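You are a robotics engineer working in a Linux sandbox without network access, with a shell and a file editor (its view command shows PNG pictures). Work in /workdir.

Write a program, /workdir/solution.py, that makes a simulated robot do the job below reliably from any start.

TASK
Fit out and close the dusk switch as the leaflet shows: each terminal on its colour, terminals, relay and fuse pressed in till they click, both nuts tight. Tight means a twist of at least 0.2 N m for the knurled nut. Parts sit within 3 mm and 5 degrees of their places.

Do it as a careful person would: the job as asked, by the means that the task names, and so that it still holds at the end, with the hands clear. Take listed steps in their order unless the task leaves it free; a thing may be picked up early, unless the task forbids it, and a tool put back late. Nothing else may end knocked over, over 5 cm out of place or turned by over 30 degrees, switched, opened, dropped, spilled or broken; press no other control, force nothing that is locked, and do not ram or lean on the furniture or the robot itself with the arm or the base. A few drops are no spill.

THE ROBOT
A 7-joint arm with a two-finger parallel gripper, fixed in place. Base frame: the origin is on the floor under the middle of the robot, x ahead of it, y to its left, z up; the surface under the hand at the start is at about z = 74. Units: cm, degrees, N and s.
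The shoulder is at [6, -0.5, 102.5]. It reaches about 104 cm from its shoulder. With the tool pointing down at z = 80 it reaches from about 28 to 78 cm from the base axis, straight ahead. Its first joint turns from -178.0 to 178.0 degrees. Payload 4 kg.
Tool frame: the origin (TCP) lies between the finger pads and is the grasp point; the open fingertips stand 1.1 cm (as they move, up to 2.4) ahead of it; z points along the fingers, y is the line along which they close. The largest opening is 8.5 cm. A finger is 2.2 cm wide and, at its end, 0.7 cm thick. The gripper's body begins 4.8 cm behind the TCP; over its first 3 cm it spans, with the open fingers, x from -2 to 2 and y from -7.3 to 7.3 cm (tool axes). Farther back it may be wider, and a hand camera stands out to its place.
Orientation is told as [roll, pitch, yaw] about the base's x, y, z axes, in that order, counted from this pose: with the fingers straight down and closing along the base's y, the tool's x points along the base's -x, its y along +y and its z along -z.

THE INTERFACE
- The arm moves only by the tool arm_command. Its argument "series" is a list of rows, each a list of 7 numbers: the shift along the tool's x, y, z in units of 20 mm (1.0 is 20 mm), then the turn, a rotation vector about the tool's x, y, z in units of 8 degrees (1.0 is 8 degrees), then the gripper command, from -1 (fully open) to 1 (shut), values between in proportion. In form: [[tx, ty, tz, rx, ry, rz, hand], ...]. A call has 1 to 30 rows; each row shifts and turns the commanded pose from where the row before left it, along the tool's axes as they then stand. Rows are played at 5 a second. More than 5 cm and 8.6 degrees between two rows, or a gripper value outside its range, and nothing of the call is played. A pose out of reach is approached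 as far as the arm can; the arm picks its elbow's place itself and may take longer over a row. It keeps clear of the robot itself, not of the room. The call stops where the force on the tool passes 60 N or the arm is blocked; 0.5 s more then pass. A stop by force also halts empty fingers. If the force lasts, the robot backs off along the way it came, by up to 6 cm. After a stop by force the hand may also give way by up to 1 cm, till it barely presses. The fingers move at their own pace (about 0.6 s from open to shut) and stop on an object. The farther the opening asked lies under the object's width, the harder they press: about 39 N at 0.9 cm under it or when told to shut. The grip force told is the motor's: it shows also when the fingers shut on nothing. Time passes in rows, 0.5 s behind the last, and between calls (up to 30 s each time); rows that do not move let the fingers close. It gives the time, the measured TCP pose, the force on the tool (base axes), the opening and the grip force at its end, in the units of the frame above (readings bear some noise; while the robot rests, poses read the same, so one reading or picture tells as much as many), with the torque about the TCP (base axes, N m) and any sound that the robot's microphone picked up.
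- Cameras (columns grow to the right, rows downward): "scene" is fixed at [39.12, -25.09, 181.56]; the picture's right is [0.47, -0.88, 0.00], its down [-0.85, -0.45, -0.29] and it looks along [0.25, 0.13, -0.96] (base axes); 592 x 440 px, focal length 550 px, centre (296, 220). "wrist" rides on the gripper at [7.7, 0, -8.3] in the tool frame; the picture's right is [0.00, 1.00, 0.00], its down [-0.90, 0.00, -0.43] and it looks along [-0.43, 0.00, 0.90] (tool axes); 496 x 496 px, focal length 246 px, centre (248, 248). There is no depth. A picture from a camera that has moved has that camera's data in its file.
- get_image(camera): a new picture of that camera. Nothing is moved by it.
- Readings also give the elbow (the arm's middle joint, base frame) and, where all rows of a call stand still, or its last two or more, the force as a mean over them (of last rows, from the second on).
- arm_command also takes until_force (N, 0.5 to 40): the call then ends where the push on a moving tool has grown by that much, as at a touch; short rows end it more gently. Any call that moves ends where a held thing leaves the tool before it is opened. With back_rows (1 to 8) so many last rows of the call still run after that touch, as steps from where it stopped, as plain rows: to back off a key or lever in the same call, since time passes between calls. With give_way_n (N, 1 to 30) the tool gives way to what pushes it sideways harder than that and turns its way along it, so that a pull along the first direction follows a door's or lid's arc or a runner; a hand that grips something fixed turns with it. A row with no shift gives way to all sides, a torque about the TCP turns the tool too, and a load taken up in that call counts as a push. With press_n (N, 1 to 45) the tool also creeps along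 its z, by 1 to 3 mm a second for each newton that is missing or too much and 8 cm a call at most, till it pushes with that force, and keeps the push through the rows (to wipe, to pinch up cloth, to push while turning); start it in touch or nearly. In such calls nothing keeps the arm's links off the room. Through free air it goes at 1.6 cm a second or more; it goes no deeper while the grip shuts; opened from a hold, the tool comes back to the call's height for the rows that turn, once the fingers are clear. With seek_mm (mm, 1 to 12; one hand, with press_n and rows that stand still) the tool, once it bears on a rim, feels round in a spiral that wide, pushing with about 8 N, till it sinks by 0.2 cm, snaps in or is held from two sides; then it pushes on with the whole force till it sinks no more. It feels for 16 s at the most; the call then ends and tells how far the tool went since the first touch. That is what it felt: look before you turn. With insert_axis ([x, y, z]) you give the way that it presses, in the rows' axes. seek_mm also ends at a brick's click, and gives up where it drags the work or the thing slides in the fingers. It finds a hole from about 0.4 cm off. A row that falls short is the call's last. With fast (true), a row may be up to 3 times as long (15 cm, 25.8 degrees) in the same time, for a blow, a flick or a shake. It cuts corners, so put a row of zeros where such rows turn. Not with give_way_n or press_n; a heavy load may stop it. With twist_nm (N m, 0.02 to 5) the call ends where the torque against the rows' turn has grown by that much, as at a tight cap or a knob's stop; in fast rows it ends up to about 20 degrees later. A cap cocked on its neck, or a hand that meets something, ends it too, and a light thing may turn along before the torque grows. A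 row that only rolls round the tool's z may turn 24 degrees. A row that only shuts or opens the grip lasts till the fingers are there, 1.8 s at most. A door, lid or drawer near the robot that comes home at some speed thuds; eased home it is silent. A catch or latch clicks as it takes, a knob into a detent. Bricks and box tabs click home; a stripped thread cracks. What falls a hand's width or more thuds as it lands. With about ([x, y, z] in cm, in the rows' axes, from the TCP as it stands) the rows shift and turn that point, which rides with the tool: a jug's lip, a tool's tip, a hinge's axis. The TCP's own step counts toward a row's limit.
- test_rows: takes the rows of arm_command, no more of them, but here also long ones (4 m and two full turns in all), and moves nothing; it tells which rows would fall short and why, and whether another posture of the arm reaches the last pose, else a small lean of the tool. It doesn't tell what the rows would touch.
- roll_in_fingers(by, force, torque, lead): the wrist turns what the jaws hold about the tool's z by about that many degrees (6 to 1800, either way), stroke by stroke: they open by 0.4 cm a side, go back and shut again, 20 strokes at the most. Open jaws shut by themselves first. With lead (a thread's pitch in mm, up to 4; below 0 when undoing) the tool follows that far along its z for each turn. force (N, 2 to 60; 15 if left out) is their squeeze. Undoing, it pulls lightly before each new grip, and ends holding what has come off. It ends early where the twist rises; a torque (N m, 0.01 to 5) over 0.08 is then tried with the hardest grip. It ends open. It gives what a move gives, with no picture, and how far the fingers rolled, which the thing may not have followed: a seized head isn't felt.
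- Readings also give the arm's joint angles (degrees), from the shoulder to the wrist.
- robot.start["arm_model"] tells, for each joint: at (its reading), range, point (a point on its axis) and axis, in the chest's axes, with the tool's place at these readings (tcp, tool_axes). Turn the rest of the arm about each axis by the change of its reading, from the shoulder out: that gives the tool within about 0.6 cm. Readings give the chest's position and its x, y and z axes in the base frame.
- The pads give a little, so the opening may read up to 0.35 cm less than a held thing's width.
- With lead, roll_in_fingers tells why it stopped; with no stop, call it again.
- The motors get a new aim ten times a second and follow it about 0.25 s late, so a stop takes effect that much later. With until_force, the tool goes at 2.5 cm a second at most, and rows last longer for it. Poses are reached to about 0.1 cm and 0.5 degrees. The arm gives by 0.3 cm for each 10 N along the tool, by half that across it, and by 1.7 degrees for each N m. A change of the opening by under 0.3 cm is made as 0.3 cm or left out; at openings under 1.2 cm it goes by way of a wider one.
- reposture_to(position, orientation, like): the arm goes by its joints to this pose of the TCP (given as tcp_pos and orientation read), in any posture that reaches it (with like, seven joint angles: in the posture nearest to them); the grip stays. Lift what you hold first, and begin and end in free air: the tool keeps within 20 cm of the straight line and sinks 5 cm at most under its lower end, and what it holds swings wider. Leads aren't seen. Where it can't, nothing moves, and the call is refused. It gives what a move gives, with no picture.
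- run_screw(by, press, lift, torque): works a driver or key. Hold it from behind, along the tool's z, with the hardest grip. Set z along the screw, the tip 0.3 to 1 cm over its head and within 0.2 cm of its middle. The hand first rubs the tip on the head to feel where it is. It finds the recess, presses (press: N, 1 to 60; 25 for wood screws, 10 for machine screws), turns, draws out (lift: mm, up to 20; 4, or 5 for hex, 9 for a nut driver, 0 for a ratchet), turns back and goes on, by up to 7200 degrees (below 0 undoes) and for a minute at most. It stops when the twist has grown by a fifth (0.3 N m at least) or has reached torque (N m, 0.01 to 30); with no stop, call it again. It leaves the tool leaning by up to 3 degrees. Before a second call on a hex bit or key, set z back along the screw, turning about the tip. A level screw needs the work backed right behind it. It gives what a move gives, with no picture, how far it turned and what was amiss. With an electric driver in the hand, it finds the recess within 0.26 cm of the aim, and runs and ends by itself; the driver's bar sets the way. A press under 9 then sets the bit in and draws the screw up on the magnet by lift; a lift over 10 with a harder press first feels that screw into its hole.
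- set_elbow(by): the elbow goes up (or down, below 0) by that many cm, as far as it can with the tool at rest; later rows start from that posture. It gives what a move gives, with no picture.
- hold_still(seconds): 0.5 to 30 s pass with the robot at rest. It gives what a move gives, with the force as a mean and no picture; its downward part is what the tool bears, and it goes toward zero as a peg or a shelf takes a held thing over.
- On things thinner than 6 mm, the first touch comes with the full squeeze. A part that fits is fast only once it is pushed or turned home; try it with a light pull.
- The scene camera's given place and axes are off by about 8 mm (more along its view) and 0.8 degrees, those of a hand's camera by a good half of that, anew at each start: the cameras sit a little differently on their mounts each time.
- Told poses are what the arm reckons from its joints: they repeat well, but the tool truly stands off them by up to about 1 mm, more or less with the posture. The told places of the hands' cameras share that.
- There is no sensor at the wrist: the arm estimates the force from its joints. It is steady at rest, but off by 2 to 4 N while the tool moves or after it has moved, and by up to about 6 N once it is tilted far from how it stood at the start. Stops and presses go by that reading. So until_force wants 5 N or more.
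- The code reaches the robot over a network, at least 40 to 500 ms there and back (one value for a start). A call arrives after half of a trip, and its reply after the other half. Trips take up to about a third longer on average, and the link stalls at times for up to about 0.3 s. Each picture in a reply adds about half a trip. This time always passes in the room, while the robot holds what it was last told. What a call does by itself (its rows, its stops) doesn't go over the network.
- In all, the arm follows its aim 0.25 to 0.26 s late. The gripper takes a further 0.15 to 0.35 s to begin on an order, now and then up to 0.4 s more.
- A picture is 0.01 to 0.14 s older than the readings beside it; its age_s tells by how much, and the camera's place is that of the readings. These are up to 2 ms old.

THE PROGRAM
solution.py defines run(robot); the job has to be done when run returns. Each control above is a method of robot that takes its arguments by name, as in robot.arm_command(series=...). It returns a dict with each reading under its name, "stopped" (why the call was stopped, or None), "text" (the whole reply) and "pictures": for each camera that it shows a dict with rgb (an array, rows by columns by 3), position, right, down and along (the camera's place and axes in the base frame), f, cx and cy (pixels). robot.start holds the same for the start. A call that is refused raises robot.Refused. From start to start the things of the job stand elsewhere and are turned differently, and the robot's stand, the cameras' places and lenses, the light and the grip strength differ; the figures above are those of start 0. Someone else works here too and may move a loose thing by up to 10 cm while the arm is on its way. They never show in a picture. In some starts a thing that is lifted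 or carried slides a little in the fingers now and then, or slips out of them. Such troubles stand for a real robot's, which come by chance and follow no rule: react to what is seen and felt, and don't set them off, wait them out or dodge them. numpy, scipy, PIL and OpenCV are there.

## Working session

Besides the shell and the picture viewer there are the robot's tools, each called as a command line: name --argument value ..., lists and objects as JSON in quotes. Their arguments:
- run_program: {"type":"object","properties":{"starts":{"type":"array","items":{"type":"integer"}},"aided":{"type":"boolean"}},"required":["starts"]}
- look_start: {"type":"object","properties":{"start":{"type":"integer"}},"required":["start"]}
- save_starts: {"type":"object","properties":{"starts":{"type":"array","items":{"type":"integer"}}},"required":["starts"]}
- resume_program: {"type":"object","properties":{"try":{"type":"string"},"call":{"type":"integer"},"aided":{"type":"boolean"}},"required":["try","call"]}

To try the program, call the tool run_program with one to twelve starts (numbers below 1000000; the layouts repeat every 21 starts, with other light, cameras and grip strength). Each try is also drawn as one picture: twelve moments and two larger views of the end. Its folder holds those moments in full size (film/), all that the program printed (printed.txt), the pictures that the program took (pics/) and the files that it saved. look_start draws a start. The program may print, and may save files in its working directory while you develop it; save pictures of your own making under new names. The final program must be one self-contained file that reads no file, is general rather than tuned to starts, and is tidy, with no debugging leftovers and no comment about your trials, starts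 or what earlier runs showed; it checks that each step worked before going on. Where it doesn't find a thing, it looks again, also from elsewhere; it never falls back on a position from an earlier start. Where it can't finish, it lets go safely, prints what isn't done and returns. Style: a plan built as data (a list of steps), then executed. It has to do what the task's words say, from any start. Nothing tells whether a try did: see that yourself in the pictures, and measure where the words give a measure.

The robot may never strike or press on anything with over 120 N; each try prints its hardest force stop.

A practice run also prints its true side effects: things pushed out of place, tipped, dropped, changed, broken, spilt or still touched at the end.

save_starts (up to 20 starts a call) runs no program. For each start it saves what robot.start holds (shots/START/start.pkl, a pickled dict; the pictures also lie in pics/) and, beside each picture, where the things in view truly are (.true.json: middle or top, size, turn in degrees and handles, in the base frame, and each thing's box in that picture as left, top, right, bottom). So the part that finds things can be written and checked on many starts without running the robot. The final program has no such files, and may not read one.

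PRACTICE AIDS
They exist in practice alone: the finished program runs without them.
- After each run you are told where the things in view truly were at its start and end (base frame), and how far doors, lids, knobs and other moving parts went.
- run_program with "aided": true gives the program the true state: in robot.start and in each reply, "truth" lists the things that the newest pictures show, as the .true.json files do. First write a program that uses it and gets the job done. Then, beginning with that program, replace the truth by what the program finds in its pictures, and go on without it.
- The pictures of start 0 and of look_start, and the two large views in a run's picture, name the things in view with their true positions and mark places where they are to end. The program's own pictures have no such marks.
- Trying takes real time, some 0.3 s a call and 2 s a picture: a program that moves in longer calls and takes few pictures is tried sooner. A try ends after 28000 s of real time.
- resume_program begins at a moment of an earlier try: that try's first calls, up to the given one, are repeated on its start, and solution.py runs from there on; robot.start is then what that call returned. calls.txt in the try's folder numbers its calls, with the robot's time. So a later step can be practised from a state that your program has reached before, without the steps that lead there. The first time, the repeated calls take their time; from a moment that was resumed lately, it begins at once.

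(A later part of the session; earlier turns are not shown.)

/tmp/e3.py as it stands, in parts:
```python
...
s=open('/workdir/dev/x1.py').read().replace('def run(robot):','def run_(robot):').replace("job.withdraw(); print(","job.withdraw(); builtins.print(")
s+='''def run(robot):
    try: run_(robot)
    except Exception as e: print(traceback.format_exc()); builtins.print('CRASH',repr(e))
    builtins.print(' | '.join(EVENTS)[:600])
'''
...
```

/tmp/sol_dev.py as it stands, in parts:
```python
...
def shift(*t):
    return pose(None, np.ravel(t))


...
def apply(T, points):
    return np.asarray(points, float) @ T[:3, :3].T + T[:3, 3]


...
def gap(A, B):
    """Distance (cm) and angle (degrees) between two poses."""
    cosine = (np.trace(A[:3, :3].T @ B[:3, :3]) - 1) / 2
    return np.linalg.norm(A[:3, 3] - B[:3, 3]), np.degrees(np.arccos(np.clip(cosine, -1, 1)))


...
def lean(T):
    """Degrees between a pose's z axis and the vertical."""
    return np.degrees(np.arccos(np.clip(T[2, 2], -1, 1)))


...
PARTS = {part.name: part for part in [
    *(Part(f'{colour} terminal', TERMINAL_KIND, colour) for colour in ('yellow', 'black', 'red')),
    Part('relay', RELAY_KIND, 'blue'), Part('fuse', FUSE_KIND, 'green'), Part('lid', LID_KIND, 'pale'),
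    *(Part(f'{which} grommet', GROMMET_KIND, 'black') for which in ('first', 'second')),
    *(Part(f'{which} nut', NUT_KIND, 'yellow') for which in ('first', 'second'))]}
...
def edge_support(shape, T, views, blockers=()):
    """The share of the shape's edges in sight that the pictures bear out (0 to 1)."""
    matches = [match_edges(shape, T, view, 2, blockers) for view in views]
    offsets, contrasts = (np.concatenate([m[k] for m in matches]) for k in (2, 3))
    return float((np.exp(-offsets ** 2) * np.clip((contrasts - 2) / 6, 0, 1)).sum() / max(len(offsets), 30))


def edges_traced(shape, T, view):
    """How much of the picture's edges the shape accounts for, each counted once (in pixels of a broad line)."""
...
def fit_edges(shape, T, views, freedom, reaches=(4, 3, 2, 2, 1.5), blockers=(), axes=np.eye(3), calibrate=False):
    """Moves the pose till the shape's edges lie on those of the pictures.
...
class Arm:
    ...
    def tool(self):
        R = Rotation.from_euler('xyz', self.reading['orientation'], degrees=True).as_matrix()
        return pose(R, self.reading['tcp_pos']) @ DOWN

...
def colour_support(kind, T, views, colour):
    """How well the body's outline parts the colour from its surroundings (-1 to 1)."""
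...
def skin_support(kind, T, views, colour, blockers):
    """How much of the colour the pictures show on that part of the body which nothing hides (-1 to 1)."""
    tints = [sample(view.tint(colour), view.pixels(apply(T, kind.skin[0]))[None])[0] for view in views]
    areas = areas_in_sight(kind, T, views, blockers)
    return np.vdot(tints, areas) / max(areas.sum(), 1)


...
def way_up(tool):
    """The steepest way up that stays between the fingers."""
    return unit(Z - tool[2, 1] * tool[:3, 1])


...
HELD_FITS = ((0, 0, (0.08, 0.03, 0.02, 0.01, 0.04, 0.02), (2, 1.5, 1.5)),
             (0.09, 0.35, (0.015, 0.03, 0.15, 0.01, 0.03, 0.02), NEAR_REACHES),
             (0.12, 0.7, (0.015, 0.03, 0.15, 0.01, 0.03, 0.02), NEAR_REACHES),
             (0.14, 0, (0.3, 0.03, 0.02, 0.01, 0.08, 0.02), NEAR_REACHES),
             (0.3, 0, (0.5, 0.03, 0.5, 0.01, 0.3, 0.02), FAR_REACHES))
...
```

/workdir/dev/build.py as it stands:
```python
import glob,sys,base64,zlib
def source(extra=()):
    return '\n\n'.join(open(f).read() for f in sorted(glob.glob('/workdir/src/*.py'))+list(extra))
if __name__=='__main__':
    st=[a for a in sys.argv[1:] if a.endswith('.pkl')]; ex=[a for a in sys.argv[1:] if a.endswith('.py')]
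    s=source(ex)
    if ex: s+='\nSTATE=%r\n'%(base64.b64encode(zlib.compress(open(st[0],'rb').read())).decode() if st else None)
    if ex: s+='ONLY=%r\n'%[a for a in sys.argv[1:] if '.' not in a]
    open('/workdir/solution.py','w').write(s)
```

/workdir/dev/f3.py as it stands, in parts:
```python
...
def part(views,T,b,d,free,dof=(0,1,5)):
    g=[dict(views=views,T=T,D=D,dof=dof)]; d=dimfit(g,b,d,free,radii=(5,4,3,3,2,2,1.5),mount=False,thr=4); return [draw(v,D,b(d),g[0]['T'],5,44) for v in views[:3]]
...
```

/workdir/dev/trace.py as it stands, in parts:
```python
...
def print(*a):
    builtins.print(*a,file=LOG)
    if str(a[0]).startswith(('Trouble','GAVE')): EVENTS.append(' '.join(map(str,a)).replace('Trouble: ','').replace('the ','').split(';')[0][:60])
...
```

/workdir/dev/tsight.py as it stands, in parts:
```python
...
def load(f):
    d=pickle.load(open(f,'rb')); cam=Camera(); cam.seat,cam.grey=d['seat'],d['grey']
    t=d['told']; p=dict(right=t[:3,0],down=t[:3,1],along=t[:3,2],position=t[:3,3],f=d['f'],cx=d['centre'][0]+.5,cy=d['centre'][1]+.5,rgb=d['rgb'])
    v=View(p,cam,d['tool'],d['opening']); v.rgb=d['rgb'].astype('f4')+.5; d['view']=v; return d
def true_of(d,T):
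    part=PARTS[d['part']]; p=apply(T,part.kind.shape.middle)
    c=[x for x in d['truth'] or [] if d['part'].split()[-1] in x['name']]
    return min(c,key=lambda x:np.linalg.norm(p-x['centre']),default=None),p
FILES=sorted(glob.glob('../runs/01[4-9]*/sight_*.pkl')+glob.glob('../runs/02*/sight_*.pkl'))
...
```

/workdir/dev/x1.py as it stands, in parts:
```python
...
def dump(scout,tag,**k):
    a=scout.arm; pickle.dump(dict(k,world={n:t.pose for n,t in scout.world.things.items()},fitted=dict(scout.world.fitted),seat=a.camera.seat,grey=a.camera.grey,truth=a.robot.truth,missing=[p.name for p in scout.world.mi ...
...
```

```bash
cd /workdir; for r in runs/027_start*; do echo "$r: $(grep '^==' $r/log.txt | tail -1) $(grep -c 'plan ' $r/log.txt) plans; $(grep -h Trouble $r/log.txt | grep -v "lid isn" | tr '\n' ';' | cut -c1-300)"; done; grep -h "inspect" runs/027_*/log.txt | grep -v lid | grep -o " m[0-9.]*/[0-9]" | sort | uniq -c | head -20; grep -h "GONE" runs/027_*/log.txt | grep -v lid
```

```text
runs/027_start42: == second grommet #958 clock 1740 cpu 78 21 plans; Trouble: the arm didn't arrive: the held thing left the tool; the commanded pose is now the measured one;Trouble: the arm didn't arrive: the held thing left the tool; the commanded pose is now the measured one;Trouble: the arm didn't arrive: the held thing left the tool; the commanded pose is now th
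runs/027_start43: == second grommet #899 clock 1621 cpu 76 17 plans; 
runs/027_start45: == second grommet #910 clock 1648 cpu 71 19 plans; Trouble: the arm didn't arrive: the held thing left the tool; the commanded pose is now the measured one;
runs/027_start46: == second grommet #888 clock 1595 cpu 78 17 plans; 
runs/027_start48: == second grommet #934 clock 1764 cpu 78 18 plans; 
runs/027_start49: == second grommet #963 clock 2230 cpu 98 17 plans; Trouble: the arm didn't arrive: the held thing left the tool; the commanded pose is now the measured one;
runs/027_start50: == second grommet #807 clock 1763 cpu 77 16 plans; 
runs/027_start53: == second grommet #796 clock 1514 cpu 63 16 plans; 
runs/027_start54: == second grommet #930 clock 1562 cpu 67 18 plans; Trouble: the arm fell short of a pose;
runs/027_start55: == second grommet #806 clock 1632 cpu 85 15 plans; 
runs/027_start57: == second grommet #905 clock 1685 cpu 69 17 plans; Trouble: the arm didn't arrive: the held thing left the tool; the commanded pose is now the measured one;
runs/027_start59: == second grommet #920 clock 1995 cpu 85 17 plans; 
      1  m0.86/2
      1  m0.87/2
      1  m0.90/3
      3  m0.91/2
      5  m0.92/2
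      2  m0.93/2
      3  m0.94/2
      2  m0.95/2
      3  m0.96/2
      2  m0.97/2
      2  m0.98/2
      4  m0.99/2
      6  m1.00/2
      6  m1.01/2
      5  m1.02/2
     10  m1.03/2
      7  m1.04/2
      8  m1.05/2
      8  m1.06/2
      7  m1.07/2
```

```bash
cd /workdir; grep -n -B8 -A8 "fell short" runs/027_start54/log.txt | cut -c1-260; for s in 42 45 49 57; do echo "--- $s"; grep -n -B4 -A7 "held thing left the tool; the comm" runs/027_start$s/log.txt | cut -c1-220 | head -50; done
```

```text
100-plan relay at[ 45.01 -16.14  75.1 ] lean90 w2.6/3.8/3.8 tilt 65>25 goal[ 45.   -16.11  76.38] lean0  0s
101-#523 sight relay d[-0.09 -0.03  0.  ] ry1.5 e0.91 true[ 0.06 -0.07  0.08] tilt90/92
102-#531 sight relay d[-0.02 -0.01 -0.  ] ry-0.3 e0.86 true[0.12 0.05 0.06] tilt1/0
103-#545 inspect relay m1.07/2 d[ 0.    0.03 -0.11] lean0.0  true[ 0.1  -0.05  0.14] tilt0
104-plan relay at[ 45.1  -16.05  76.26] lean0 w2.2/3.4/3.4 tilt 0>0 goal[ 68.56 -20.76  78.05] lean0 FINAL 0s
105-#559 sight relay d[-0.02 -0.01  0.  ] ry-0.3 e0.79 true[ 0.12 -0.07  0.04] tilt0/0
106-#564 sight relay d[ 0.68 -0.02 -0.67] ry8.5 e0.68 true[-0.27  0.63 -0.64] tilt0/9 host d[-0.01  0.   -0.02] -0.0 e0.89
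107-#567 sight relay d[-0.03 -0.01 -0.  ] ry-0.7 e0.58 true[-0.31  0.64 -0.52] tilt8/1 host d[-0.01  0.02  0.01] 0.0 e0.84
108:Trouble: the arm fell short of a pose
109- #577 arm_ {'until_force': 7} [ 41.65 -21.98  78.54] F [ 0. -1.  1.] w 2.2 stopped in row 9: the force on the tool changed by as much as was asked
110-#589 round: case support 0.84 [0.1  0.06] missing []
111-#607 identify blue [ 42.03 -22.13  76.99] relay lean0 true[-0.01 -0.1   0.05] tilt0
112-#607 inspect relay m1.09/6 d[-0.92  0.52 -0.65] lean0.0  true[-0.01 -0.1   0.05] tilt0
113-plan relay at[ 41.11 -21.6   76.35] lean0 w2.2/3.4/3.4 tilt 0>0 goal[ 68.54 -20.73  78.04] lean0 FINAL 0s
114-#621 sight relay d[-0.06 -0.02 -0.  ] ry-0.5 e0.71 true[ 0.1  -0.12  0.05] tilt1/1
115-#626 sight relay d[ 0.01 -0.03  0.  ] ry0.4 e0.67 true[ 0.06 -0.09  0.05] tilt1/0 host d[ 0.03 -0.03 -0.01] -0.0 e0.89
116-#629 sight relay d[ 0.01 -0.01  0.  ] ry1.1 e0.69 true[ 0.04 -0.11  0.09] tilt1/1 host d[-0.02 -0.   -0.  ] 0.0 e0.87
--- 42
59-#365 inspect yellow terminal m1.28/2 d[-0.01 -0.01  0.04] lean90.0  true[-0.03  0.03 -0.06] tilt90
60-plan yellow terminal at[72.13  7.37 75.56] lean90 w3.0/4.2/4.2 tilt 0>0 goal[39.   27.35 74.6 ] lean90  1s
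61-#379 sight yellow terminal d[-0.  0.  0.] ry-0.4 e0.97 true[-0.05 -0.05 -0.03] tilt90/90
62- #380 repo  [68.56 12.47 83.78] F [ 0.  4. -0.] w 1.95 stopped: the held thing left the tool
63:Trouble: the arm didn't arrive: the held thing left the tool; the commanded pose is now the measured one
64-#394 round: case support 0.90 [0.07 0.03] missing ['yellow terminal']
65-#403 identify yellow [69.2 12.  76.5] yellow terminal lean63 true[ 0.01 -0.   -0.05] tilt64
66-#409 inspect yellow terminal m1.23/2 d[-0.    0.02  0.03] lean63.1  true[ 0.01 -0.02 -0.08] tilt64
67-plan yellow terminal at[69.49 12.02 76.08] lean63 w2.6/3.8/3.8 tilt 23>40 goal[39.   27.35 75.5 ] lean0  1s
68-#420 sight yellow terminal d[0.   0.01 0.  ] ry-0.3 e0.79 true[ 0.01 -0.06 -0.08] tilt64/64
69-#425 sight yellow terminal d[-0.01 -0.01 -0.  ] ry0.2 e0.74 true[-0.09 -0.02 -0.03] tilt0/0
70-#439 inspect yellow terminal m1.21/2 d[ 0.02  0.05 -0.02] lean0.0  true[-0.03  0.01 -0.04] tilt0
--
106-#588 inspect fuse m1.16/2 d[ 0.01 -0.03 -0.05] lean0.0  true[-0.04  0.05  0.  ] tilt0
107-plan fuse at[58.74 12.25 77.01] lean0 w2.9/4.1/4.1 tilt 0>0 goal[ 56.13 -14.06  77.87] lean0 FINAL 1s
108-#612 sight fuse d[0.02 0.01 0.  ] ry-0.6 e0.96 true[ 0.01 -0.04 -0.06] tilt1/1
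109- #613 repo  [58.76  1.57 86.18] F [ 1.  0. -0.] w 1.89 stopped: the held thing left the tool
110:Trouble: the arm didn't arrive: the held thing left the tool; the commanded pose is now the measured one
111-#627 round: case support 0.90 [0.03 0.  ] missing ['fuse']
112-#633 inspect second nut m1.14/2 d[0.01 0.04 0.04] lean0.0  true[-0.06 -0.08 -0.05] tilt0
113-#644 identify green [67.2 11.6 74.9] fuse lean90 true[-0.02 -0.05 -0.09] tilt90
114-#650 inspect fuse m1.14/2 d[0.01 0.   0.04] lean90.0  true[-0.03 -0.05 -0.13] tilt90
115-plan fuse at[66.49 11.1  75.43] lean90 w2.9/4.1/4.1 tilt 0>0 goal[ 39.   -23.65  74.42] lean90  1s
116-#664 sight fuse d[-0.01  0.04  0.01] ry3.7 e0.93 true[-0.06 -0.01 -0.04] tilt90/86
117-#671 sight fuse d[ 0.03 -0.03  0.  ] ry1.1 e0.92 true[-0.04  0.04  0.02] tilt94/89
--
178-#977 inspect lid m1.18/2 d[-0.01  0.01 -0.01] lean0.0  true[-0.06 -0.02  0.05] tilt0
179-plan lid at[ 72.86 -45.68  74.85] lean0 w3.2/4.4/4.4 tilt 30>30 goal[36.   27.35 74.  ] lean0  0s
180-#990 sight lid d[-0.06  0.   -0.  ] ry0.2 e0.87 true[-0.   -0.05  0.11] tilt0/0
181- #991 repo  [ 71.81 -39.65  88.41] F [3. 2. 2.] w 2.21 stopped: the held thing left the tool
182:Trouble: the arm didn't arrive: the held thing left the tool; the commanded pose is now the measured one
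183-#1011 inspect lid m1.17/2 d[-0.06  0.01  0.08] lean0.0  true[-0.09 -0.01  0.06] tilt0
184-#1011 round: case support 0.86 [0.06 0.06] missing []
185-#1017 inspect lid m1.17/2 d[-0.03  0.02  0.04] lean0.0  true[-0.06 -0.03  0.02] tilt0
186-plan lid at[ 72.46 -42.07  74.88] lean0 w3.2/4.4/4.4 tilt 15>15 goal[ 33.   -35.65  74.  ] lean0  0s
187-#1031 sight lid d[-0.   -0.    0.01] ry0.1 e0.87 true[0.02 0.03 0.03] tilt0/0
188-#1037 sight lid d[ 0.    0.02 -0.  ] ry0.3 e0.87 true[-0.03  0.06  0.1 ] tilt1/1
189-#1050 inspect lid m1.17/2 d[ 0.04  0.06 -0.05] lean0.0  true[-0.06  0.03  0.05] tilt0
--- 45
49-#266 inspect red terminal m1.17/2 d[-0.01 -0.06  0.06] lean90.0  true[0.05 0.01 0.02] tilt90
50-plan red terminal at[76.35  6.39 75.48] lean90 w2.6/3.8/3.8 tilt 0>0 goal[42.   24.01 74.6 ] lean90  1s
51-#280 sight red terminal d[-0.02  0.    0.  ] ry0.8 e0.69 true[-0.   -0.04  0.01] tilt90/91
52- #283 repo  [62.82 13.4  83.35] F [-0.  2. -0.] w 1.6 stopped: the held thing left the tool
53:Trouble: the arm didn't arrive: the held thing left the tool; the commanded pose is now the measured one
54-#297 round: case support 0.83 [0.03 0.13] missing ['red terminal']
55-#309 identify red [64.4 14.  74.9] red terminal lean70 true[-0.   -0.02  0.02] tilt71
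56-#315 inspect red terminal m1.19/2 d[-0.02 -0.01 -0.04] lean70.8  true[ 0.01 -0.01  0.07] tilt71
57-plan red terminal at[64.19 13.71 75.83] lean71 w2.6/3.8/3.8 tilt 21>50 goal[42.   24.01 75.5 ] lean0  1s
58-#329 sight red terminal d[-0.02 -0.01  0.  ] ry0.3 e0.85 true[0.04 0.07 0.06] tilt71/70
59-#334 sight red terminal d[-0.02 -0.01 -0.  ] ry0.1 e0.73 true[-0.04  0.    0.04] tilt1/0
60-#348 inspect red terminal m1.15/2 d[-0.04 -0.13 -0.01] lean0.0  true[0.08 0.01 0.02] tilt0
--- 49
21-#224 inspect black terminal m1.07/2 d[0.03 0.   0.  ] lean0.0  true[-0.09  0.01 -0.01] tilt0
22-plan black terminal at[41.99  0.89 75.51] lean0 w1.2/2.4/2.4 tilt 0>0 goal[61.85 -5.28 77.07] lean0 FINAL 0s
23-#235 sight black terminal d[-0.03  0.   -0.  ] ry-0.3 e0.82 true[-0.12 -0.03  0.01] tilt0/0
24- #237 repo  [47.53 -0.81 84.19] F [-2. -0.  2.] w 0.16 stopped: the held thing left the tool
25:Trouble: the arm didn't arrive: the held thing left the tool; the commanded pose is now the measured one
26-#251 round: case support 0.78 [0.03 0.14] missing ['black terminal']
27-#261 identify black [46.8  4.8 74.9] black terminal lean90 true[-0.1  -0.02 -0.01] tilt90
28-#267 inspect black terminal m1.06/2 d[-0.01 -0.01 -0.05] lean90.0  true[-0.09 -0.01  0.05] tilt90
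29-plan black terminal at[46.79  4.61 74.55] lean90 w2.6/3.8/3.8 tilt 25>65 goal[42.    0.88 75.5 ] lean0  0s
30-#278 sight black terminal d[-0.02 -0.    0.  ] ry0.6 e0.87 true[-0.    0.03  0.  ] tilt90/89
31-#284 sight black terminal d[ 0.01 -0.    0.  ] ry0.3 e0.91 true[ 0.01 -0.    0.01] tilt1/1
32-#298 inspect black terminal m1.06/2 d[ 0.03 -0.06  0.01] lean0.0  true[-0.02 -0.05  0.01] tilt0
--- 57
40-#269 inspect red terminal m1.20/2 d[-0.03 -0.03 -0.02] lean90.0  true[-0.09  0.08 -0.08] tilt90
41-plan red terminal at[77.69  9.72 75.58] lean90 w2.6/3.8/3.8 tilt 25>65 goal[48.   -5.72 75.5 ] lean0  1s
42-#280 sight red terminal d[-0.01 -0.03  0.  ] ry0.3 e0.86 true[-0.1   0.13 -0.17] tilt90/90
43- #281 repo  [75.39  8.26 83.66] F [-0.  2.  2.] w 1.57 stopped: the held thing left the tool
44:Trouble: the arm didn't arrive: the held thing left the tool; the commanded pose is now the measured one
45-#295 round: case support 0.77 [0.12 0.3 ] missing ['red terminal']
46-#304 identify red [76.4  8.4 76.5] red terminal lean90 true[-0.04  0.02 -0.05] tilt90
47-#310 inspect red terminal m1.07/2 d[-0.03 -0.02 -0.07] lean90.0  true[-0.01  0.04  0.02] tilt90
48-plan red terminal at[76.21  8.36 76.18] lean90 w1.2/2.4/2.4 tilt 5>5 goal[39.   27.28 75.3 ] lean90  1s
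49-#324 sight red terminal d[ 0.01 -0.01 -0.  ] ry-0.2 e0.73 true[0.01 0.08 0.01] tilt90/90
50-#331 sight red terminal d[-0.07 -0.02  0.76] ry-0.2 e0.44 true[-0.15  0.   -0.89] tilt90/90
51-#337 sight red terminal d[-0.06  0.    0.62] ry-0.3 e0.76 true[-0.12  0.02 -0.31] tilt90/90
```

```bash
cd /workdir; cat dev/tsight2.py; python3 - <<'EOF'
import cv2,numpy as np
ims=[cv2.imread(f'/workdir/runs/027_start54/ov_{n:04d}.png') for n in (559,564,567)]
cv2.imwrite('/tmp/v.png',np.hstack(ims))
EOF
```

```text
from tsight import *
def traced(shape,T,view):
    points,normals,offsets,contrasts=match_edges(shape,T,view,2,())
    mask=np.zeros(view.free.shape,np.float32)
    u,v=np.round(view.pixels(points)+offsets[:,None]*normals).astype(int).clip(0,495).T
    np.maximum.at(mask,(v,u),np.exp(-offsets**2)*np.clip((contrasts-2)/6,0,1))
    return cv2.dilate(mask,np.ones((5,5))).sum()
H=((0,0,(0.08,0.03,0.02,0.01,0.04,0.02),(2,1.5,1.5)),
   (0.07,0.35,(0.015,0.03,0.15,0.01,0.03,0.02),(5,4,3,2,1.5)),
   (0.1,0.7,(0.015,0.03,0.15,0.01,0.03,0.02),(5,4,3,2,1.5)),
   (0.13,0,(0.3,0.03,0.02,0.01,0.08,0.02),(5,4,3,2,1.5)),
   (0.3,0,(0.5,0.03,0.5,0.01,0.3,0.02),(12,9,7,5,4,3,2,1.5)))
E=[]
for f in FILES:
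    d=load(f); v=d['view']; sh=PARTS[d['part']].kind.shape; tool=d['tool']; T0=tool@d['before']
    x,p=true_of(d,T0)
    if not x or '0856' in f: continue
    fits=[fit_edges(sh,shift(-s*way_up(tool))@T0,[v],fr,re,axes=np.c_[np.cross(tool[:3,1],way_up(tool)),tool[:3,1],way_up(tool)] if s else tool[:3,:3]) for _,s,fr,re in H]
    sc=np.array([traced(sh,T,v) for T in fits]); sc/=sc.max(); k=np.argmax(sc-[h[0] for h in H]); T=fits[k]
    r0=(np.array(x['centre'])-p)@tool[:3,:3]; r1=(np.array(x['centre'])-true_of(d,T)[1])@tool[:3,:3]; r2=(np.array(x['centre'])-true_of(d,tool@d['after'])[1])@tool[:3,:3]
    E.append([np.hypot(r[0],r[2]) for r in (r0,r1,r2)])
    if k or np.hypot(r0[0],r0[2])>.27 or gap(d['before'],d['after'])[1]>3:
        print(f[8:].replace('/sight',''),d['part'][-8:],'prior',r0,'new',r1,'old',r2,'turn %.0f'%gap(T,T0)[1],'tilt',x['tilt'],'%.0f>%.0f'%(lean(T0),lean(T)),k,sc)
print(np.mean(E,0))
```

View /tmp/v.png

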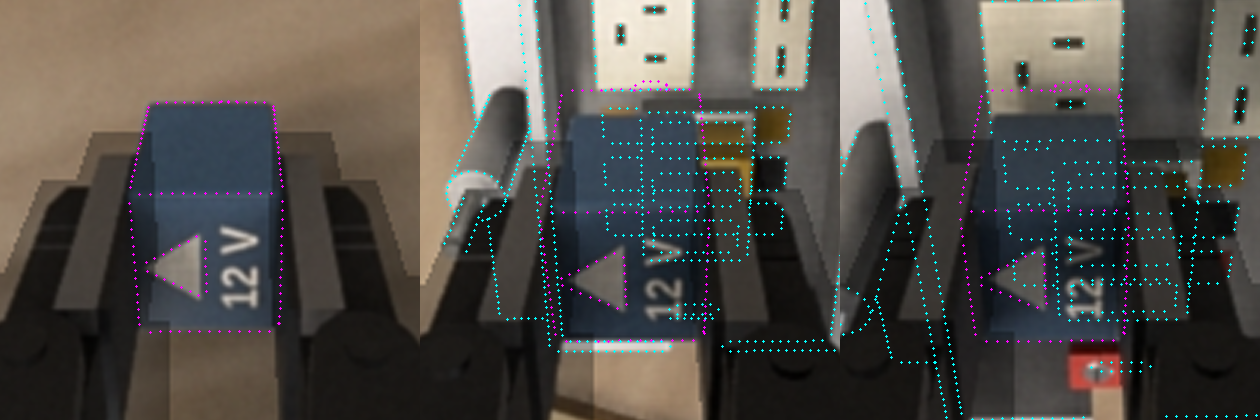

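```bash
cd /workdir/dev; cat tsight.py; ls /workdir/runs/02[3-7]_*/sight_*.pkl | wc -l
```

```text
from env import *
def load(f):
    d=pickle.load(open(f,'rb')); cam=Camera(); cam.seat,cam.grey=d['seat'],d['grey']
    t=d['told']; p=dict(right=t[:3,0],down=t[:3,1],along=t[:3,2],position=t[:3,3],f=d['f'],cx=d['centre'][0]+.5,cy=d['centre'][1]+.5,rgb=d['rgb'])
    v=View(p,cam,d['tool'],d['opening']); v.rgb=d['rgb'].astype('f4')+.5; d['view']=v; return d
def true_of(d,T):
    part=PARTS[d['part']]; p=apply(T,part.kind.shape.middle)
    c=[x for x in d['truth'] or [] if d['part'].split()[-1] in x['name']]
    return min(c,key=lambda x:np.linalg.norm(p-x['centre']),default=None),p
FILES=sorted(glob.glob('../runs/01[4-9]*/sight_*.pkl')+glob.glob('../runs/02*/sight_*.pkl'))
if __name__=='__main__':
  n=0
  for f in FILES:
    d=load(f); v=d['view']; sh=PARTS[d['part']].kind.shape; tool=d['tool']; T0=tool@d['before']
    x,p=true_of(d,T0)
    if not x: continue
    n+=1
    r0=(np.array(x['centre'])-p)@tool[:3,:3]; r1=(np.array(x['centre'])-true_of(d,tool@d['after'])[1])@tool[:3,:3]
    ang=gap(d['before'],d['after'])[1]
    if max(np.hypot(r0[0],r0[2]),np.hypot(r1[0],r1[2]))>.22 or ang>3:
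        fits=[fit_edges(sh,T0,[v],fr,re,axes=tool[:3,:3]) for _,fr,re in HELD_FITS]
        print(f[8:].replace('/sight',''),d['part'][-8:],'prior',r0,'post',r1,'turn %.0f'%ang,'tilt',x['tilt'],'%.0f>%.0f'%(lean(T0),lean(tool@d['after'])),'g',-tool[2,:3].round(1),[round(edge_support(sh,T,[v]),2) for T in fits])
  print(n)
4092
```

```bash
cd /workdir/dev; cat > tsight3.py <<'EOF'
from tsight import *
import sys
k0=int(sys.argv[1]); FILES=sorted(glob.glob('../runs/02[1-7]*/sight_*.pkl'))[k0::2]
OUT=[]
for f in FILES:
    d=load(f); v=d['view']; part=PARTS[d['part']]; sh=part.kind.shape; tool=d['tool']; T0=tool@d['before']
    x,p=true_of(d,T0)
    if not x: continue
    up=way_up(tool); upright=np.c_[np.cross(tool[:3,1],up),tool[:3,1],up]
    fits=[fit_edges(sh,shift(-s*up)@T0,[v],fr,re,axes=upright if s else tool[:3,:3]) for _,s,fr,re in HELD_FITS]
    err=[((np.array(x['centre'])-apply(T,sh.middle))@tool[:3,:3]) for T in [T0]+fits]
    col=part.colour
    OUT.append(dict(f=f,part=d['part'],host=d['host'],err=np.array(err),tilt=x['tilt'],leans=[lean(T) for T in [T0]+fits],
      moves=np.array([(T-T0)[:3,3]@tool[:3,:3] for T in fits]),ups=np.array([(T-T0)[:3,3]@up for T in fits]),turns=[gap(T,T0)[1] for T in fits],
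      traced=np.array([edges_traced(sh,T,v) for T in fits]),edge=np.array([edge_support(sh,T,[v]) for T in fits]),
      skin=np.array([skin_support(part.kind,T,[v],col,()) for T in fits]),ring=np.array([colour_support(part.kind,T,[v],col) for T in fits])))
pickle.dump(OUT,open(f'/tmp/sights{k0}.pkl','wb'))
EOF
(OMP_NUM_THREADS=1 python3 tsight3.py 0 & OMP_NUM_THREADS=1 python3 tsight3.py 1; wait); cat > tsight4.py <<'EOF'
import pickle,numpy as np
np.set_printoptions(precision=2,suppress=True,linewidth=220)
D=sorted(sum((pickle.load(open(f'/tmp/sights{k}.pkl','rb')) for k in (0,1)),[]),key=lambda d:d['f'])
H=np.array([0,.09,.12,.14,.3]); print(len(D))
for d in D:
    k=np.argmax(d['traced']/max(d['traced'].max(),1)-H); e=np.hypot(d['err'][:,0],d['err'][:,2])
    if (k and e[k+1]>e[1]+.1) or k==4 or (e[k+1]>.35 and e[1:].min()<e[k+1]-.2):
        print(d['f'][8:].replace('/sight','')[:-4],d['part'][-7:],'H' if d['host'] else '-','k',k,'err',e,'tr',d['traced']/d['traced'].max(),'skin',d['skin'],'up',d['ups'][k].round(2),'turn %.0f'%d['turns'][k])
EOF
python3 tsight4.py | cut -c1-230 | head -90
```

```text
4862
021_start10_0897 erminal - k 4 err [0.11 0.11 0.06 0.73 0.12 0.09] tr [0.66 0.73 0.43 0.63 1.  ] skin [0.33 0.34 0.09 0.34 0.34] up -0.07 turn 1
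021_start17_0816 grommet - k 1 err [0.45 0.42 0.53 0.87 0.26 1.03] tr [0.9  1.   0.36 0.94 0.74] skin [0.37 0.35 0.47 0.47 0.53] up -0.21 turn 2
021_start19_0702 fuse H k 1 err [0.11 0.05 0.16 1.02 0.03 0.09] tr [0.74 0.99 0.52 0.94 1.  ] skin [0.93 0.96 0.39 0.96 0.96] up -0.14 turn 0
023_start0_2326 rst nut H k 1 err [0.62 0.62 1.1  1.24 0.63 0.75] tr [0.4  0.91 0.6  0.5  1.  ] skin [0.57 0.33 0.28 0.46 0.85] up -0.49 turn 0
023_start12_1184 grommet - k 1 err [0.05 0.02 0.23 0.4  0.08 0.28] tr [0.87 0.96 0.79 0.97 1.  ] skin [0.14 0.22 0.31 0.2  0.24] up -0.28 turn 0
023_start13_1818 rst nut H k 3 err [0.28 0.29 0.73 1.01 0.39 0.03] tr [0.11 0.14 0.48 0.84 1.  ] skin [0.85 0.51 0.38 0.91 0.83] up 0.0 turn 1
023_start13_1982 ond nut H k 0 err [0.41 0.39 0.47 1.11 0.38 0.08] tr [0.89 0.78 0.5  0.87 1.  ] skin [0.88 0.89 0.91 0.88 0.88] up -0.0 turn 0
023_start13_1988 ond nut H k 0 err [0.33 0.36 0.74 0.99 0.37 0.04] tr [0.8  0.37 0.47 0.84 1.  ] skin [0.88 0.86 0.87 0.87 0.85] up 0.0 turn 0
023_start13_1998 ond nut H k 0 err [0.44 0.44 0.46 1.22 0.45 0.17] tr [0.84 0.8  0.24 0.87 1.  ] skin [0.94 0.95 0.95 0.94 0.93] up 0.0 turn 1
023_start13_2004 ond nut H k 0 err [0.41 0.42 0.42 1.09 0.43 0.1 ] tr [0.88 0.87 0.39 0.94 1.  ] skin [0.87 0.88 0.9  0.87 0.86] up 0.0 turn 0
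023_start13_2010 ond nut H k 0 err [0.41 0.42 0.41 1.11 0.42 0.09] tr [0.88 0.83 0.43 0.88 1.  ] skin [0.87 0.87 0.89 0.86 0.86] up 0.0 turn 0
023_start16_2110 ond nut - k 0 err [6.   6.   5.92 5.03 6.   5.97] tr [1.   0.98 0.47 1.   1.  ] skin [0.86 0.86 0.48 0.86 0.86] up -0.0 turn 0
023_start19_1873 rst nut H k 0 err [0.36 0.36 0.45 1.26 0.4  0.16] tr [0.83 0.65 0.66 0.9  1.  ] skin [0.87 0.85 0.4  0.91 0.87] up 0.0 turn 0
023_start19_1885 rst nut H k 0 err [0.37 0.37 0.43 1.28 0.41 0.17] tr [1.   0.85 0.65 0.96 0.94] skin [0.88 0.87 0.42 0.91 0.87] up 0.0 turn 0
023_start19_1899 rst nut H k 0 err [0.37 0.37 0.45 1.27 0.45 0.05] tr [0.78 0.62 0.5  0.87 1.  ] skin [0.9  0.88 0.43 0.95 0.89] up 0.0 turn 0
023_start2_2113 ond nut H k 4 err [0.36 0.37 0.54 1.03 0.35 0.08] tr [0.44 0.23 0.44 0.41 1.  ] skin [0.8  0.6  0.22 0.62 0.78] up 0.27 turn 11
024_start4_0145 erminal - k 4 err [0.25 0.28 0.07 0.53 0.29 0.02] tr [0.48 0.45 0.43 0.48 1.  ] skin [0.89 0.89 0.92 0.88 0.91] up -0.26 turn 4
025_start23_0968 lid - k 1 err [0.06 0.03 0.16 0.21 0.07 0.15] tr [0.65 0.89 0.7  0.88 1.  ] skin [0.83 0.82 0.83 0.81 0.8 ] up -0.17 turn 2
025_start38_0237 erminal H k 3 err [0.32 0.32 0.09 0.23 0.36 0.26] tr [0.66 0.87 0.78 1.   1.  ] skin [0.82 0.77 0.82 0.8  0.77] up -0.01 turn 1
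025_start38_0672 relay - k 1 err [0.06 0.05 0.24 0.29 0.12 0.11] tr [0.71 0.95 0.94 1.   1.  ] skin [0.46 0.51 0.5  0.48 0.47] up -0.31 turn 0
026_start4_1095 fuse H k 1 err [0.14 0.11 0.22 1.06 0.09 0.21] tr [0.84 1.   0.64 0.98 1.  ] skin [0.97 0.98 0.39 0.97 0.98] up -0.11 turn 0
026_start44_0658 relay H k 4 err [0.09 0.06 0.14 0.64 0.05 0.29] tr [0.67 0.71 0.42 0.71 1.  ] skin [0.47 0.47 0.5  0.46 0.47] up -0.21 turn 3
026_start52_0702 relay - k 2 err [0.07 0.07 0.14 0.23 0.07 0.13] tr [0.84 0.8  1.   0.82 0.88] skin [0.04 0.09 0.15 0.05 0.07] up -0.3 turn 2
026_start56_0565 erminal - k 4 err [1.78 1.72 1.53 1.16 1.69 1.92] tr [0.47 0.57 0.53 0.54 1.  ] skin [ 0.17  0.19  0.34  0.18 -0.11] up 0.13 turn 14
026_start56_0571 erminal - k 4 err [0.88 0.96 0.71 0.24 0.96 0.24] tr [0.56 0.6  0.5  0.58 1.  ] skin [0.04 0.27 0.41 0.03 0.47] up -0.75 turn 14
026_start56_0796 relay - k 1 err [2.48 2.48 2.26 1.88 2.46 2.45] tr [0.63 1.   0.74 0.94 0.87] skin [-0.43 -0.41 -0.41 -0.42 -0.44] up -0.23 turn 0
026_start56_0802 relay - k 3 err [2.05 2.05 1.65 1.45 2.06 1.81] tr [0.84 0.63 0.88 1.   0.93] skin [-0.29 -0.29 -0.25 -0.27 -0.25] up 0.0 turn 2
026_start58_0482 erminal - k 3 err [0.34 0.33 0.39 0.46 0.38 0.1 ] tr [0.71 0.43 0.4  0.92 1.  ] skin [0.27 0.11 0.07 0.52 0.6 ] up 0.22 turn 5
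026_start58_0488 erminal - k 0 err [0.36 0.36 0.31 0.32 0.36 0.13] tr [0.93 0.88 0.42 0.92 1.  ] skin [0.62 0.62 0.28 0.62 0.65] up -0.0 turn 0
026_start8_0149 erminal - k 1 err [0.03 0.07 0.24 0.34 0.07 0.32] tr [0.5  0.94 0.95 0.51 1.  ] skin [0.92 0.93 0.94 0.93 0.96] up -0.27 turn 0
026_start8_0253 erminal - k 0 err [0.33 0.38 0.03 0.08 0.39 0.54] tr [0.85 0.8  0.76 0.85 1.  ] skin [0.66 0.72 0.73 0.66 0.65] up 0.04 turn 0
026_start8_0257 erminal - k 0 err [0.43 0.41 0.43 0.71 0.39 0.04] tr [0.74 0.68 0.54 0.68 1.  ] skin [0.68 0.67 0.26 0.74 0.71] up -0.0 turn 2
026_start8_0663 erminal - k 4 err [0.26 0.25 0.28 1.11 0.26 0.05] tr [0.61 0.62 0.44 0.79 1.  ] skin [0.68 0.68 0.92 0.73 0.66] up 0.04 turn 17
026_start8_0794 relay - k 4 err [1.77 1.78 1.49 0.92 1.77 1.41] tr [0.66 0.43 0.45 0.66 1.  ] skin [-0.33 -0.25 -0.08 -0.33 -0.27] up -0.43 turn 1
027_start45_0884 grommet - k 1 err [0.04 0.03 0.15 0.68 0.04 0.26] tr [0.9  1.   0.68 0.94 0.97] skin [0.22 0.26 0.2  0.2  0.31] up -0.13 turn 1
027_start49_0638 relay H k 1 err [0.08 0.03 0.17 0.75 0.07 0.11] tr [0.87 1.   0.51 0.89 0.99] skin [0.5  0.49 0.47 0.43 0.47] up -0.18 turn 1
027_start50_0367 erminal - k 4 err [0.41 0.41 0.14 0.46 0.5  0.14] tr [0.13 0.25 0.58 0.49 1.  ] skin [0.81 0.89 0.97 0.89 0.91] up -0.25 turn 0
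027_start54_0567 relay H k 0 err [0.9  0.88 0.76 0.79 0.87 0.52] tr [1.   0.65 0.65 1.   0.97] skin [0.33 0.33 0.13 0.33 0.43] up 0.0 turn 1
```

```bash
cd /workdir/dev; cat > tsight5.py <<'EOF'
import pickle,numpy as np
np.set_printoptions(precision=2,suppress=True,linewidth=220)
D=sorted(sum((pickle.load(open(f'/tmp/sights{k}.pkl','rb')) for k in (0,1)),[]),key=lambda d:d['f'])
E=np.array([np.hypot(d['err'][1:,0],d['err'][1:,2]) for d in D]); TR=np.array([d['traced']/max(d['traced'].max(),1) for d in D]); SK=np.array([d['skin'] for d in D]); RG=np.array([d['ring'] for d in D]); ED=np.array([d['edge'] for d in D])
UP=np.array([d['ups'] for d in D]); n=np.arange(len(D))
for H in ([0,.09,.12,.14,.3],[0,.12,.15,.14,.3],[0,.15,.18,.17,.3]):
  for w,wr,wu in ((0,0,0),(0.3,0,0),(.6,0,0),(1,0,0),(0,.5,0),(0,1,0),(.5,.5,0),(0,0,.5),(.5,0,.5)):
    k=np.argmax(TR-H+w*SK+wr*RG-wu*np.maximum(UP-.3,0),1); e=E[n,k]; ok=E.min(1)<.6
    print(H,w,wr,wu,'mean %.4f'%e[ok].mean(),[(e[ok]>t).sum() for t in (.2,.3,.5)],np.bincount(k))
k=np.argmax(TR-[0,.09,.12,.14,.3],1); e=E[n,k]; s=SK[n,k]; ed=ED[n,k]
for i in np.argsort(s)[:25]: print(D[i]['f'][8:-4],D[i]['part'],'skin %.2f edge %.2f err %.2f'%(s[i],ed[i],e[i]))
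print()
for i in np.argsort(-e)[:25]: print(D[i]['f'][8:-4],D[i]['part'],'skin %.2f edge %.2f err %.2f'%(s[i],ed[i],e[i]))
print(); print(np.percentile(ed[e<.3],[0,.1,1,5,50]))
i=[j for j,d in enumerate(D) if '027_start54/sight_0564' in d['f']][0]; print({k:v for k,v in D[i].items()})
EOF
python3 tsight5.py
```

```text
[0, 0.09, 0.12, 0.14, 0.3] 0 0 0 mean 0.0857 [np.int64(154), np.int64(33), np.int64(2)] [4757   61    4   31    9]
[0, 0.09, 0.12, 0.14, 0.3] 0.3 0 0 mean 0.0858 [np.int64(155), np.int64(33), np.int64(2)] [4752   64    4   32   10]
[0, 0.09, 0.12, 0.14, 0.3] 0.6 0 0 mean 0.0860 [np.int64(159), np.int64(35), np.int64(2)] [4747   67    5   33   10]
[0, 0.09, 0.12, 0.14, 0.3] 1 0 0 mean 0.0865 [np.int64(167), np.int64(37), np.int64(3)] [4735   78    8   32    9]
[0, 0.09, 0.12, 0.14, 0.3] 0 0.5 0 mean 0.0856 [np.int64(153), np.int64(33), np.int64(1)] [4758   59    4   32    9]
[0, 0.09, 0.12, 0.14, 0.3] 0 1 0 mean 0.0858 [np.int64(156), np.int64(33), np.int64(1)] [4753   62    4   34    9]
[0, 0.09, 0.12, 0.14, 0.3] 0.5 0.5 0 mean 0.0861 [np.int64(162), np.int64(35), np.int64(2)] [4744   69    6   35    8]
[0, 0.09, 0.12, 0.14, 0.3] 0 0 0.5 mean 0.0857 [np.int64(154), np.int64(33), np.int64(2)] [4757   61    4   31    9]
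[0, 0.09, 0.12, 0.14, 0.3] 0.5 0 0.5 mean 0.0858 [np.int64(157), np.int64(34), np.int64(2)] [4750   64    4   34   10]
[0, 0.12, 0.15, 0.14, 0.3] 0 0 0 mean 0.0856 [np.int64(153), np.int64(33), np.int64(1)] [4770   44    4   35    9]
[0, 0.12, 0.15, 0.14, 0.3] 0.3 0 0 mean 0.0856 [np.int64(154), np.int64(33), np.int64(1)] [4766   45    4   37   10]
[0, 0.12, 0.15, 0.14, 0.3] 0.6 0 0 mean 0.0857 [np.int64(154), np.int64(33), np.int64(1)] [4761   48    4   39   10]
[0, 0.12, 0.15, 0.14, 0.3] 1 0 0 mean 0.0861 [np.int64(160), np.int64(36), np.int64(3)] [4755   54    7   36   10]
[0, 0.12, 0.15, 0.14, 0.3] 0 0.5 0 mean 0.0856 [np.int64(153), np.int64(33), np.int64(1)] [4770   43    4   36    9]
[0, 0.12, 0.15, 0.14, 0.3] 0 1 0 mean 0.0856 [np.int64(152), np.int64(33), np.int64(1)] [4767   45    2   39    9]
[0, 0.12, 0.15, 0.14, 0.3] 0.5 0.5 0 mean 0.0858 [np.int64(156), np.int64(33), np.int64(1)] [4761   47    5   41    8]
[0, 0.12, 0.15, 0.14, 0.3] 0 0 0.5 mean 0.0856 [np.int64(153), np.int64(33), np.int64(1)] [4770   44    4   35    9]
[0, 0.12, 0.15, 0.14, 0.3] 0.5 0 0.5 mean 0.0857 [np.int64(154), np.int64(33), np.int64(1)] [4761   48    4   39   10]
[0, 0.15, 0.18, 0.17, 0.3] 0 0 0 mean 0.0853 [np.int64(149), np.int64(31), np.int64(1)] [4784   39    3   24   12]
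[0, 0.15, 0.18, 0.17, 0.3] 0.3 0 0 mean 0.0854 [np.int64(150), np.int64(31), np.int64(1)] [4780   39    4   24   15]
[0, 0.15, 0.18, 0.17, 0.3] 0.6 0 0 mean 0.0855 [np.int64(151), np.int64(32), np.int64(1)] [4777   39    4   28   14]
[0, 0.15, 0.18, 0.17, 0.3] 1 0 0 mean 0.0859 [np.int64(158), np.int64(33), np.int64(3)] [4765   46    7   29   15]
[0, 0.15, 0.18, 0.17, 0.3] 0 0.5 0 mean 0.0854 [np.int64(149), np.int64(31), np.int64(1)] [4782   39    2   26   13]
[0, 0.15, 0.18, 0.17, 0.3] 0 1 0 mean 0.0854 [np.int64(150), np.int64(31), np.int64(1)] [4783   38    1   26   14]
[0, 0.15, 0.18, 0.17, 0.3] 0.5 0.5 0 mean 0.0855 [np.int64(153), np.int64(31), np.int64(1)] [4775   40    5   28   14]
[0, 0.15, 0.18, 0.17, 0.3] 0 0 0.5 mean 0.0853 [np.int64(149), np.int64(31), np.int64(1)] [4784   39    3   24   12]
[0, 0.15, 0.18, 0.17, 0.3] 0.5 0 0.5 mean 0.0855 [np.int64(151), np.int64(32), np.int64(1)] [4778   39    4   27   14]
023_start12/sight_0147 black terminal skin -0.64 edge 0.79 err 0.08
021_start12/sight_0148 black terminal skin -0.62 edge 0.78 err 0.08
027_start54/sight_0531 relay skin -0.54 edge 0.86 err 0.10
025_start22/sight_0402 yellow terminal skin -0.53 edge 0.87 err 0.06
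025_start40/sight_0174 black terminal skin -0.51 edge 0.79 err 0.02
026_start8/sight_0181 black terminal skin -0.49 edge 0.79 err 0.04
026_start56/sight_0422 black terminal skin -0.49 edge 0.85 err 0.08
021_start16/sight_0166 black terminal skin -0.48 edge 0.78 err 0.08
021_start11/sight_0152 black terminal skin -0.47 edge 0.85 err 0.08
026_start8/sight_0288 black terminal skin -0.47 edge 0.81 err 0.05
027_start53/sight_0154 black terminal skin -0.47 edge 0.79 err 0.04
021_start13/sight_0367 yellow terminal skin -0.47 edge 0.96 err 0.06
023_start10/sight_0537 relay skin -0.47 edge 0.80 err 0.11
024_start9/sight_0179 black terminal skin -0.46 edge 0.82 err 0.07
027_start49/sight_0390 red terminal skin -0.46 edge 0.86 err 0.04
023_start16/sight_0145 black terminal skin -0.46 edge 0.81 err 0.06
026_start52/sight_0155 black terminal skin -0.45 edge 0.82 err 0.18
024_start8/sight_0184 black terminal skin -0.45 edge 0.80 err 0.04
025_start31/sight_0151 black terminal skin -0.44 edge 0.82 err 0.12
023_start13/sight_0551 yellow terminal skin -0.44 edge 0.94 err 0.08
027_start46/sight_0221 black terminal skin -0.43 edge 0.81 err 0.13
023_start10/sight_0212 black terminal skin -0.43 edge 0.83 err 0.03
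026_start58/sight_0166 black terminal skin -0.42 edge 0.83 err 0.09
027_start55/sight_0389 yellow terminal skin -0.42 edge 0.95 err 0.13
023_start7/sight_0266 red terminal skin -0.42 edge 0.79 err 0.08

023_start16/sight_2110 second nut skin 0.86 edge 0.64 err 6.00
026_start56/sight_0796 relay skin -0.41 edge 0.26 err 2.26
026_start56/sight_0802 relay skin -0.27 edge 0.29 err 2.06
026_start56/sight_0565 red terminal skin -0.11 edge 0.32 err 1.92
026_start8/sight_0794 relay skin -0.27 edge 0.42 err 1.41
023_start0/sight_2326 first nut skin 0.33 edge 0.29 err 1.10
023_start0/sight_2330 first nut skin 0.29 edge 0.26 err 1.09
027_start57/sight_0331 red terminal skin 0.64 edge 0.44 err 0.89
027_start54/sight_0567 relay skin 0.33 edge 0.59 err 0.88
021_start17/sight_0816 first grommet skin 0.35 edge 0.20 err 0.53
023_start13/sight_1998 second nut skin 0.94 edge 0.61 err 0.44
023_start13/sight_2004 second nut skin 0.87 edge 0.63 err 0.42
023_start13/sight_2010 second nut skin 0.87 edge 0.65 err 0.42
026_start8/sight_0257 black terminal skin 0.68 edge 0.66 err 0.41
023_start13/sight_1818 first nut skin 0.91 edge 0.62 err 0.39
023_start13/sight_1982 second nut skin 0.88 edge 0.64 err 0.39
026_start58/sight_0482 yellow terminal skin 0.52 edge 0.77 err 0.38
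026_start8/sight_0253 black terminal skin 0.66 edge 0.63 err 0.38
023_start19/sight_1885 first nut skin 0.88 edge 0.52 err 0.37
023_start19/sight_1899 first nut skin 0.90 edge 0.50 err 0.37
023_start19/sight_1891 first nut skin 0.89 edge 0.56 err 0.37
023_start19/sight_1873 first nut skin 0.87 edge 0.49 err 0.36
023_start13/sight_1988 second nut skin 0.88 edge 0.63 err 0.36
026_start58/sight_0488 yellow terminal skin 0.62 edge 0.75 err 0.36
025_start38/sight_0237 black terminal skin 0.80 edge 0.67 err 0.36

[0.25 0.34 0.52 0.61 0.77]
{'f': '../runs/027_start54/sight_0564.pkl', 'part': 'relay', 'host': 'case', 'err': array([[ 0.07, -0.01, -0.03],
       [ 0.09, -0.  , -0.03],
       [ 0.07, -0.  , -0.06],
       [ 0.05, -0.01, -0.87],
       [ 0.09, -0.  , -0.04],
       [-0.68,  0.  ,  0.64]]), 'tilt': 0, 'leans': [np.float64(0.2483203357567194), np.float64(0.20589724713673957), np.float64(0.354307484848449), np.float64(1.4433890079041582), np.float64(1.32968502592873), np.float64(8.543438234018222)], 'moves': array([[-0.02, -0.01,  0.  ],
       [-0.01, -0.01,  0.02],
       [ 0.  , -0.  ,  0.83],
       [-0.03, -0.01,  0.  ],
       [ 0.68, -0.02, -0.67]]), 'ups': array([-0.  , -0.02, -0.83, -0.  ,  0.67]), 'turns': [np.float64(0.24402792190310818), np.float64(0.4310296207081395), np.float64(1.4501449317862927), np.float64(1.353436627000642), np.float64(8.56179754071669)], 'traced': array([619.17, 656.17, 478.91, 649.02, 877.31]), 'edge': array([0.63, 0.65, 0.41, 0.65, 0.68]), 'skin': array([0.56, 0.57, 0.57, 0.53, 0.32]), 'ring': array([0.8 , 0.8 , 0.44, 0.8 , 0.71], dtype=float32)}
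```

```bash
cd /workdir; python3 dev/build.py dev/trace.py dev/x1.py; python3 -B -c "import solution" ; rm -f log.txt
```

```text
(no output)
```

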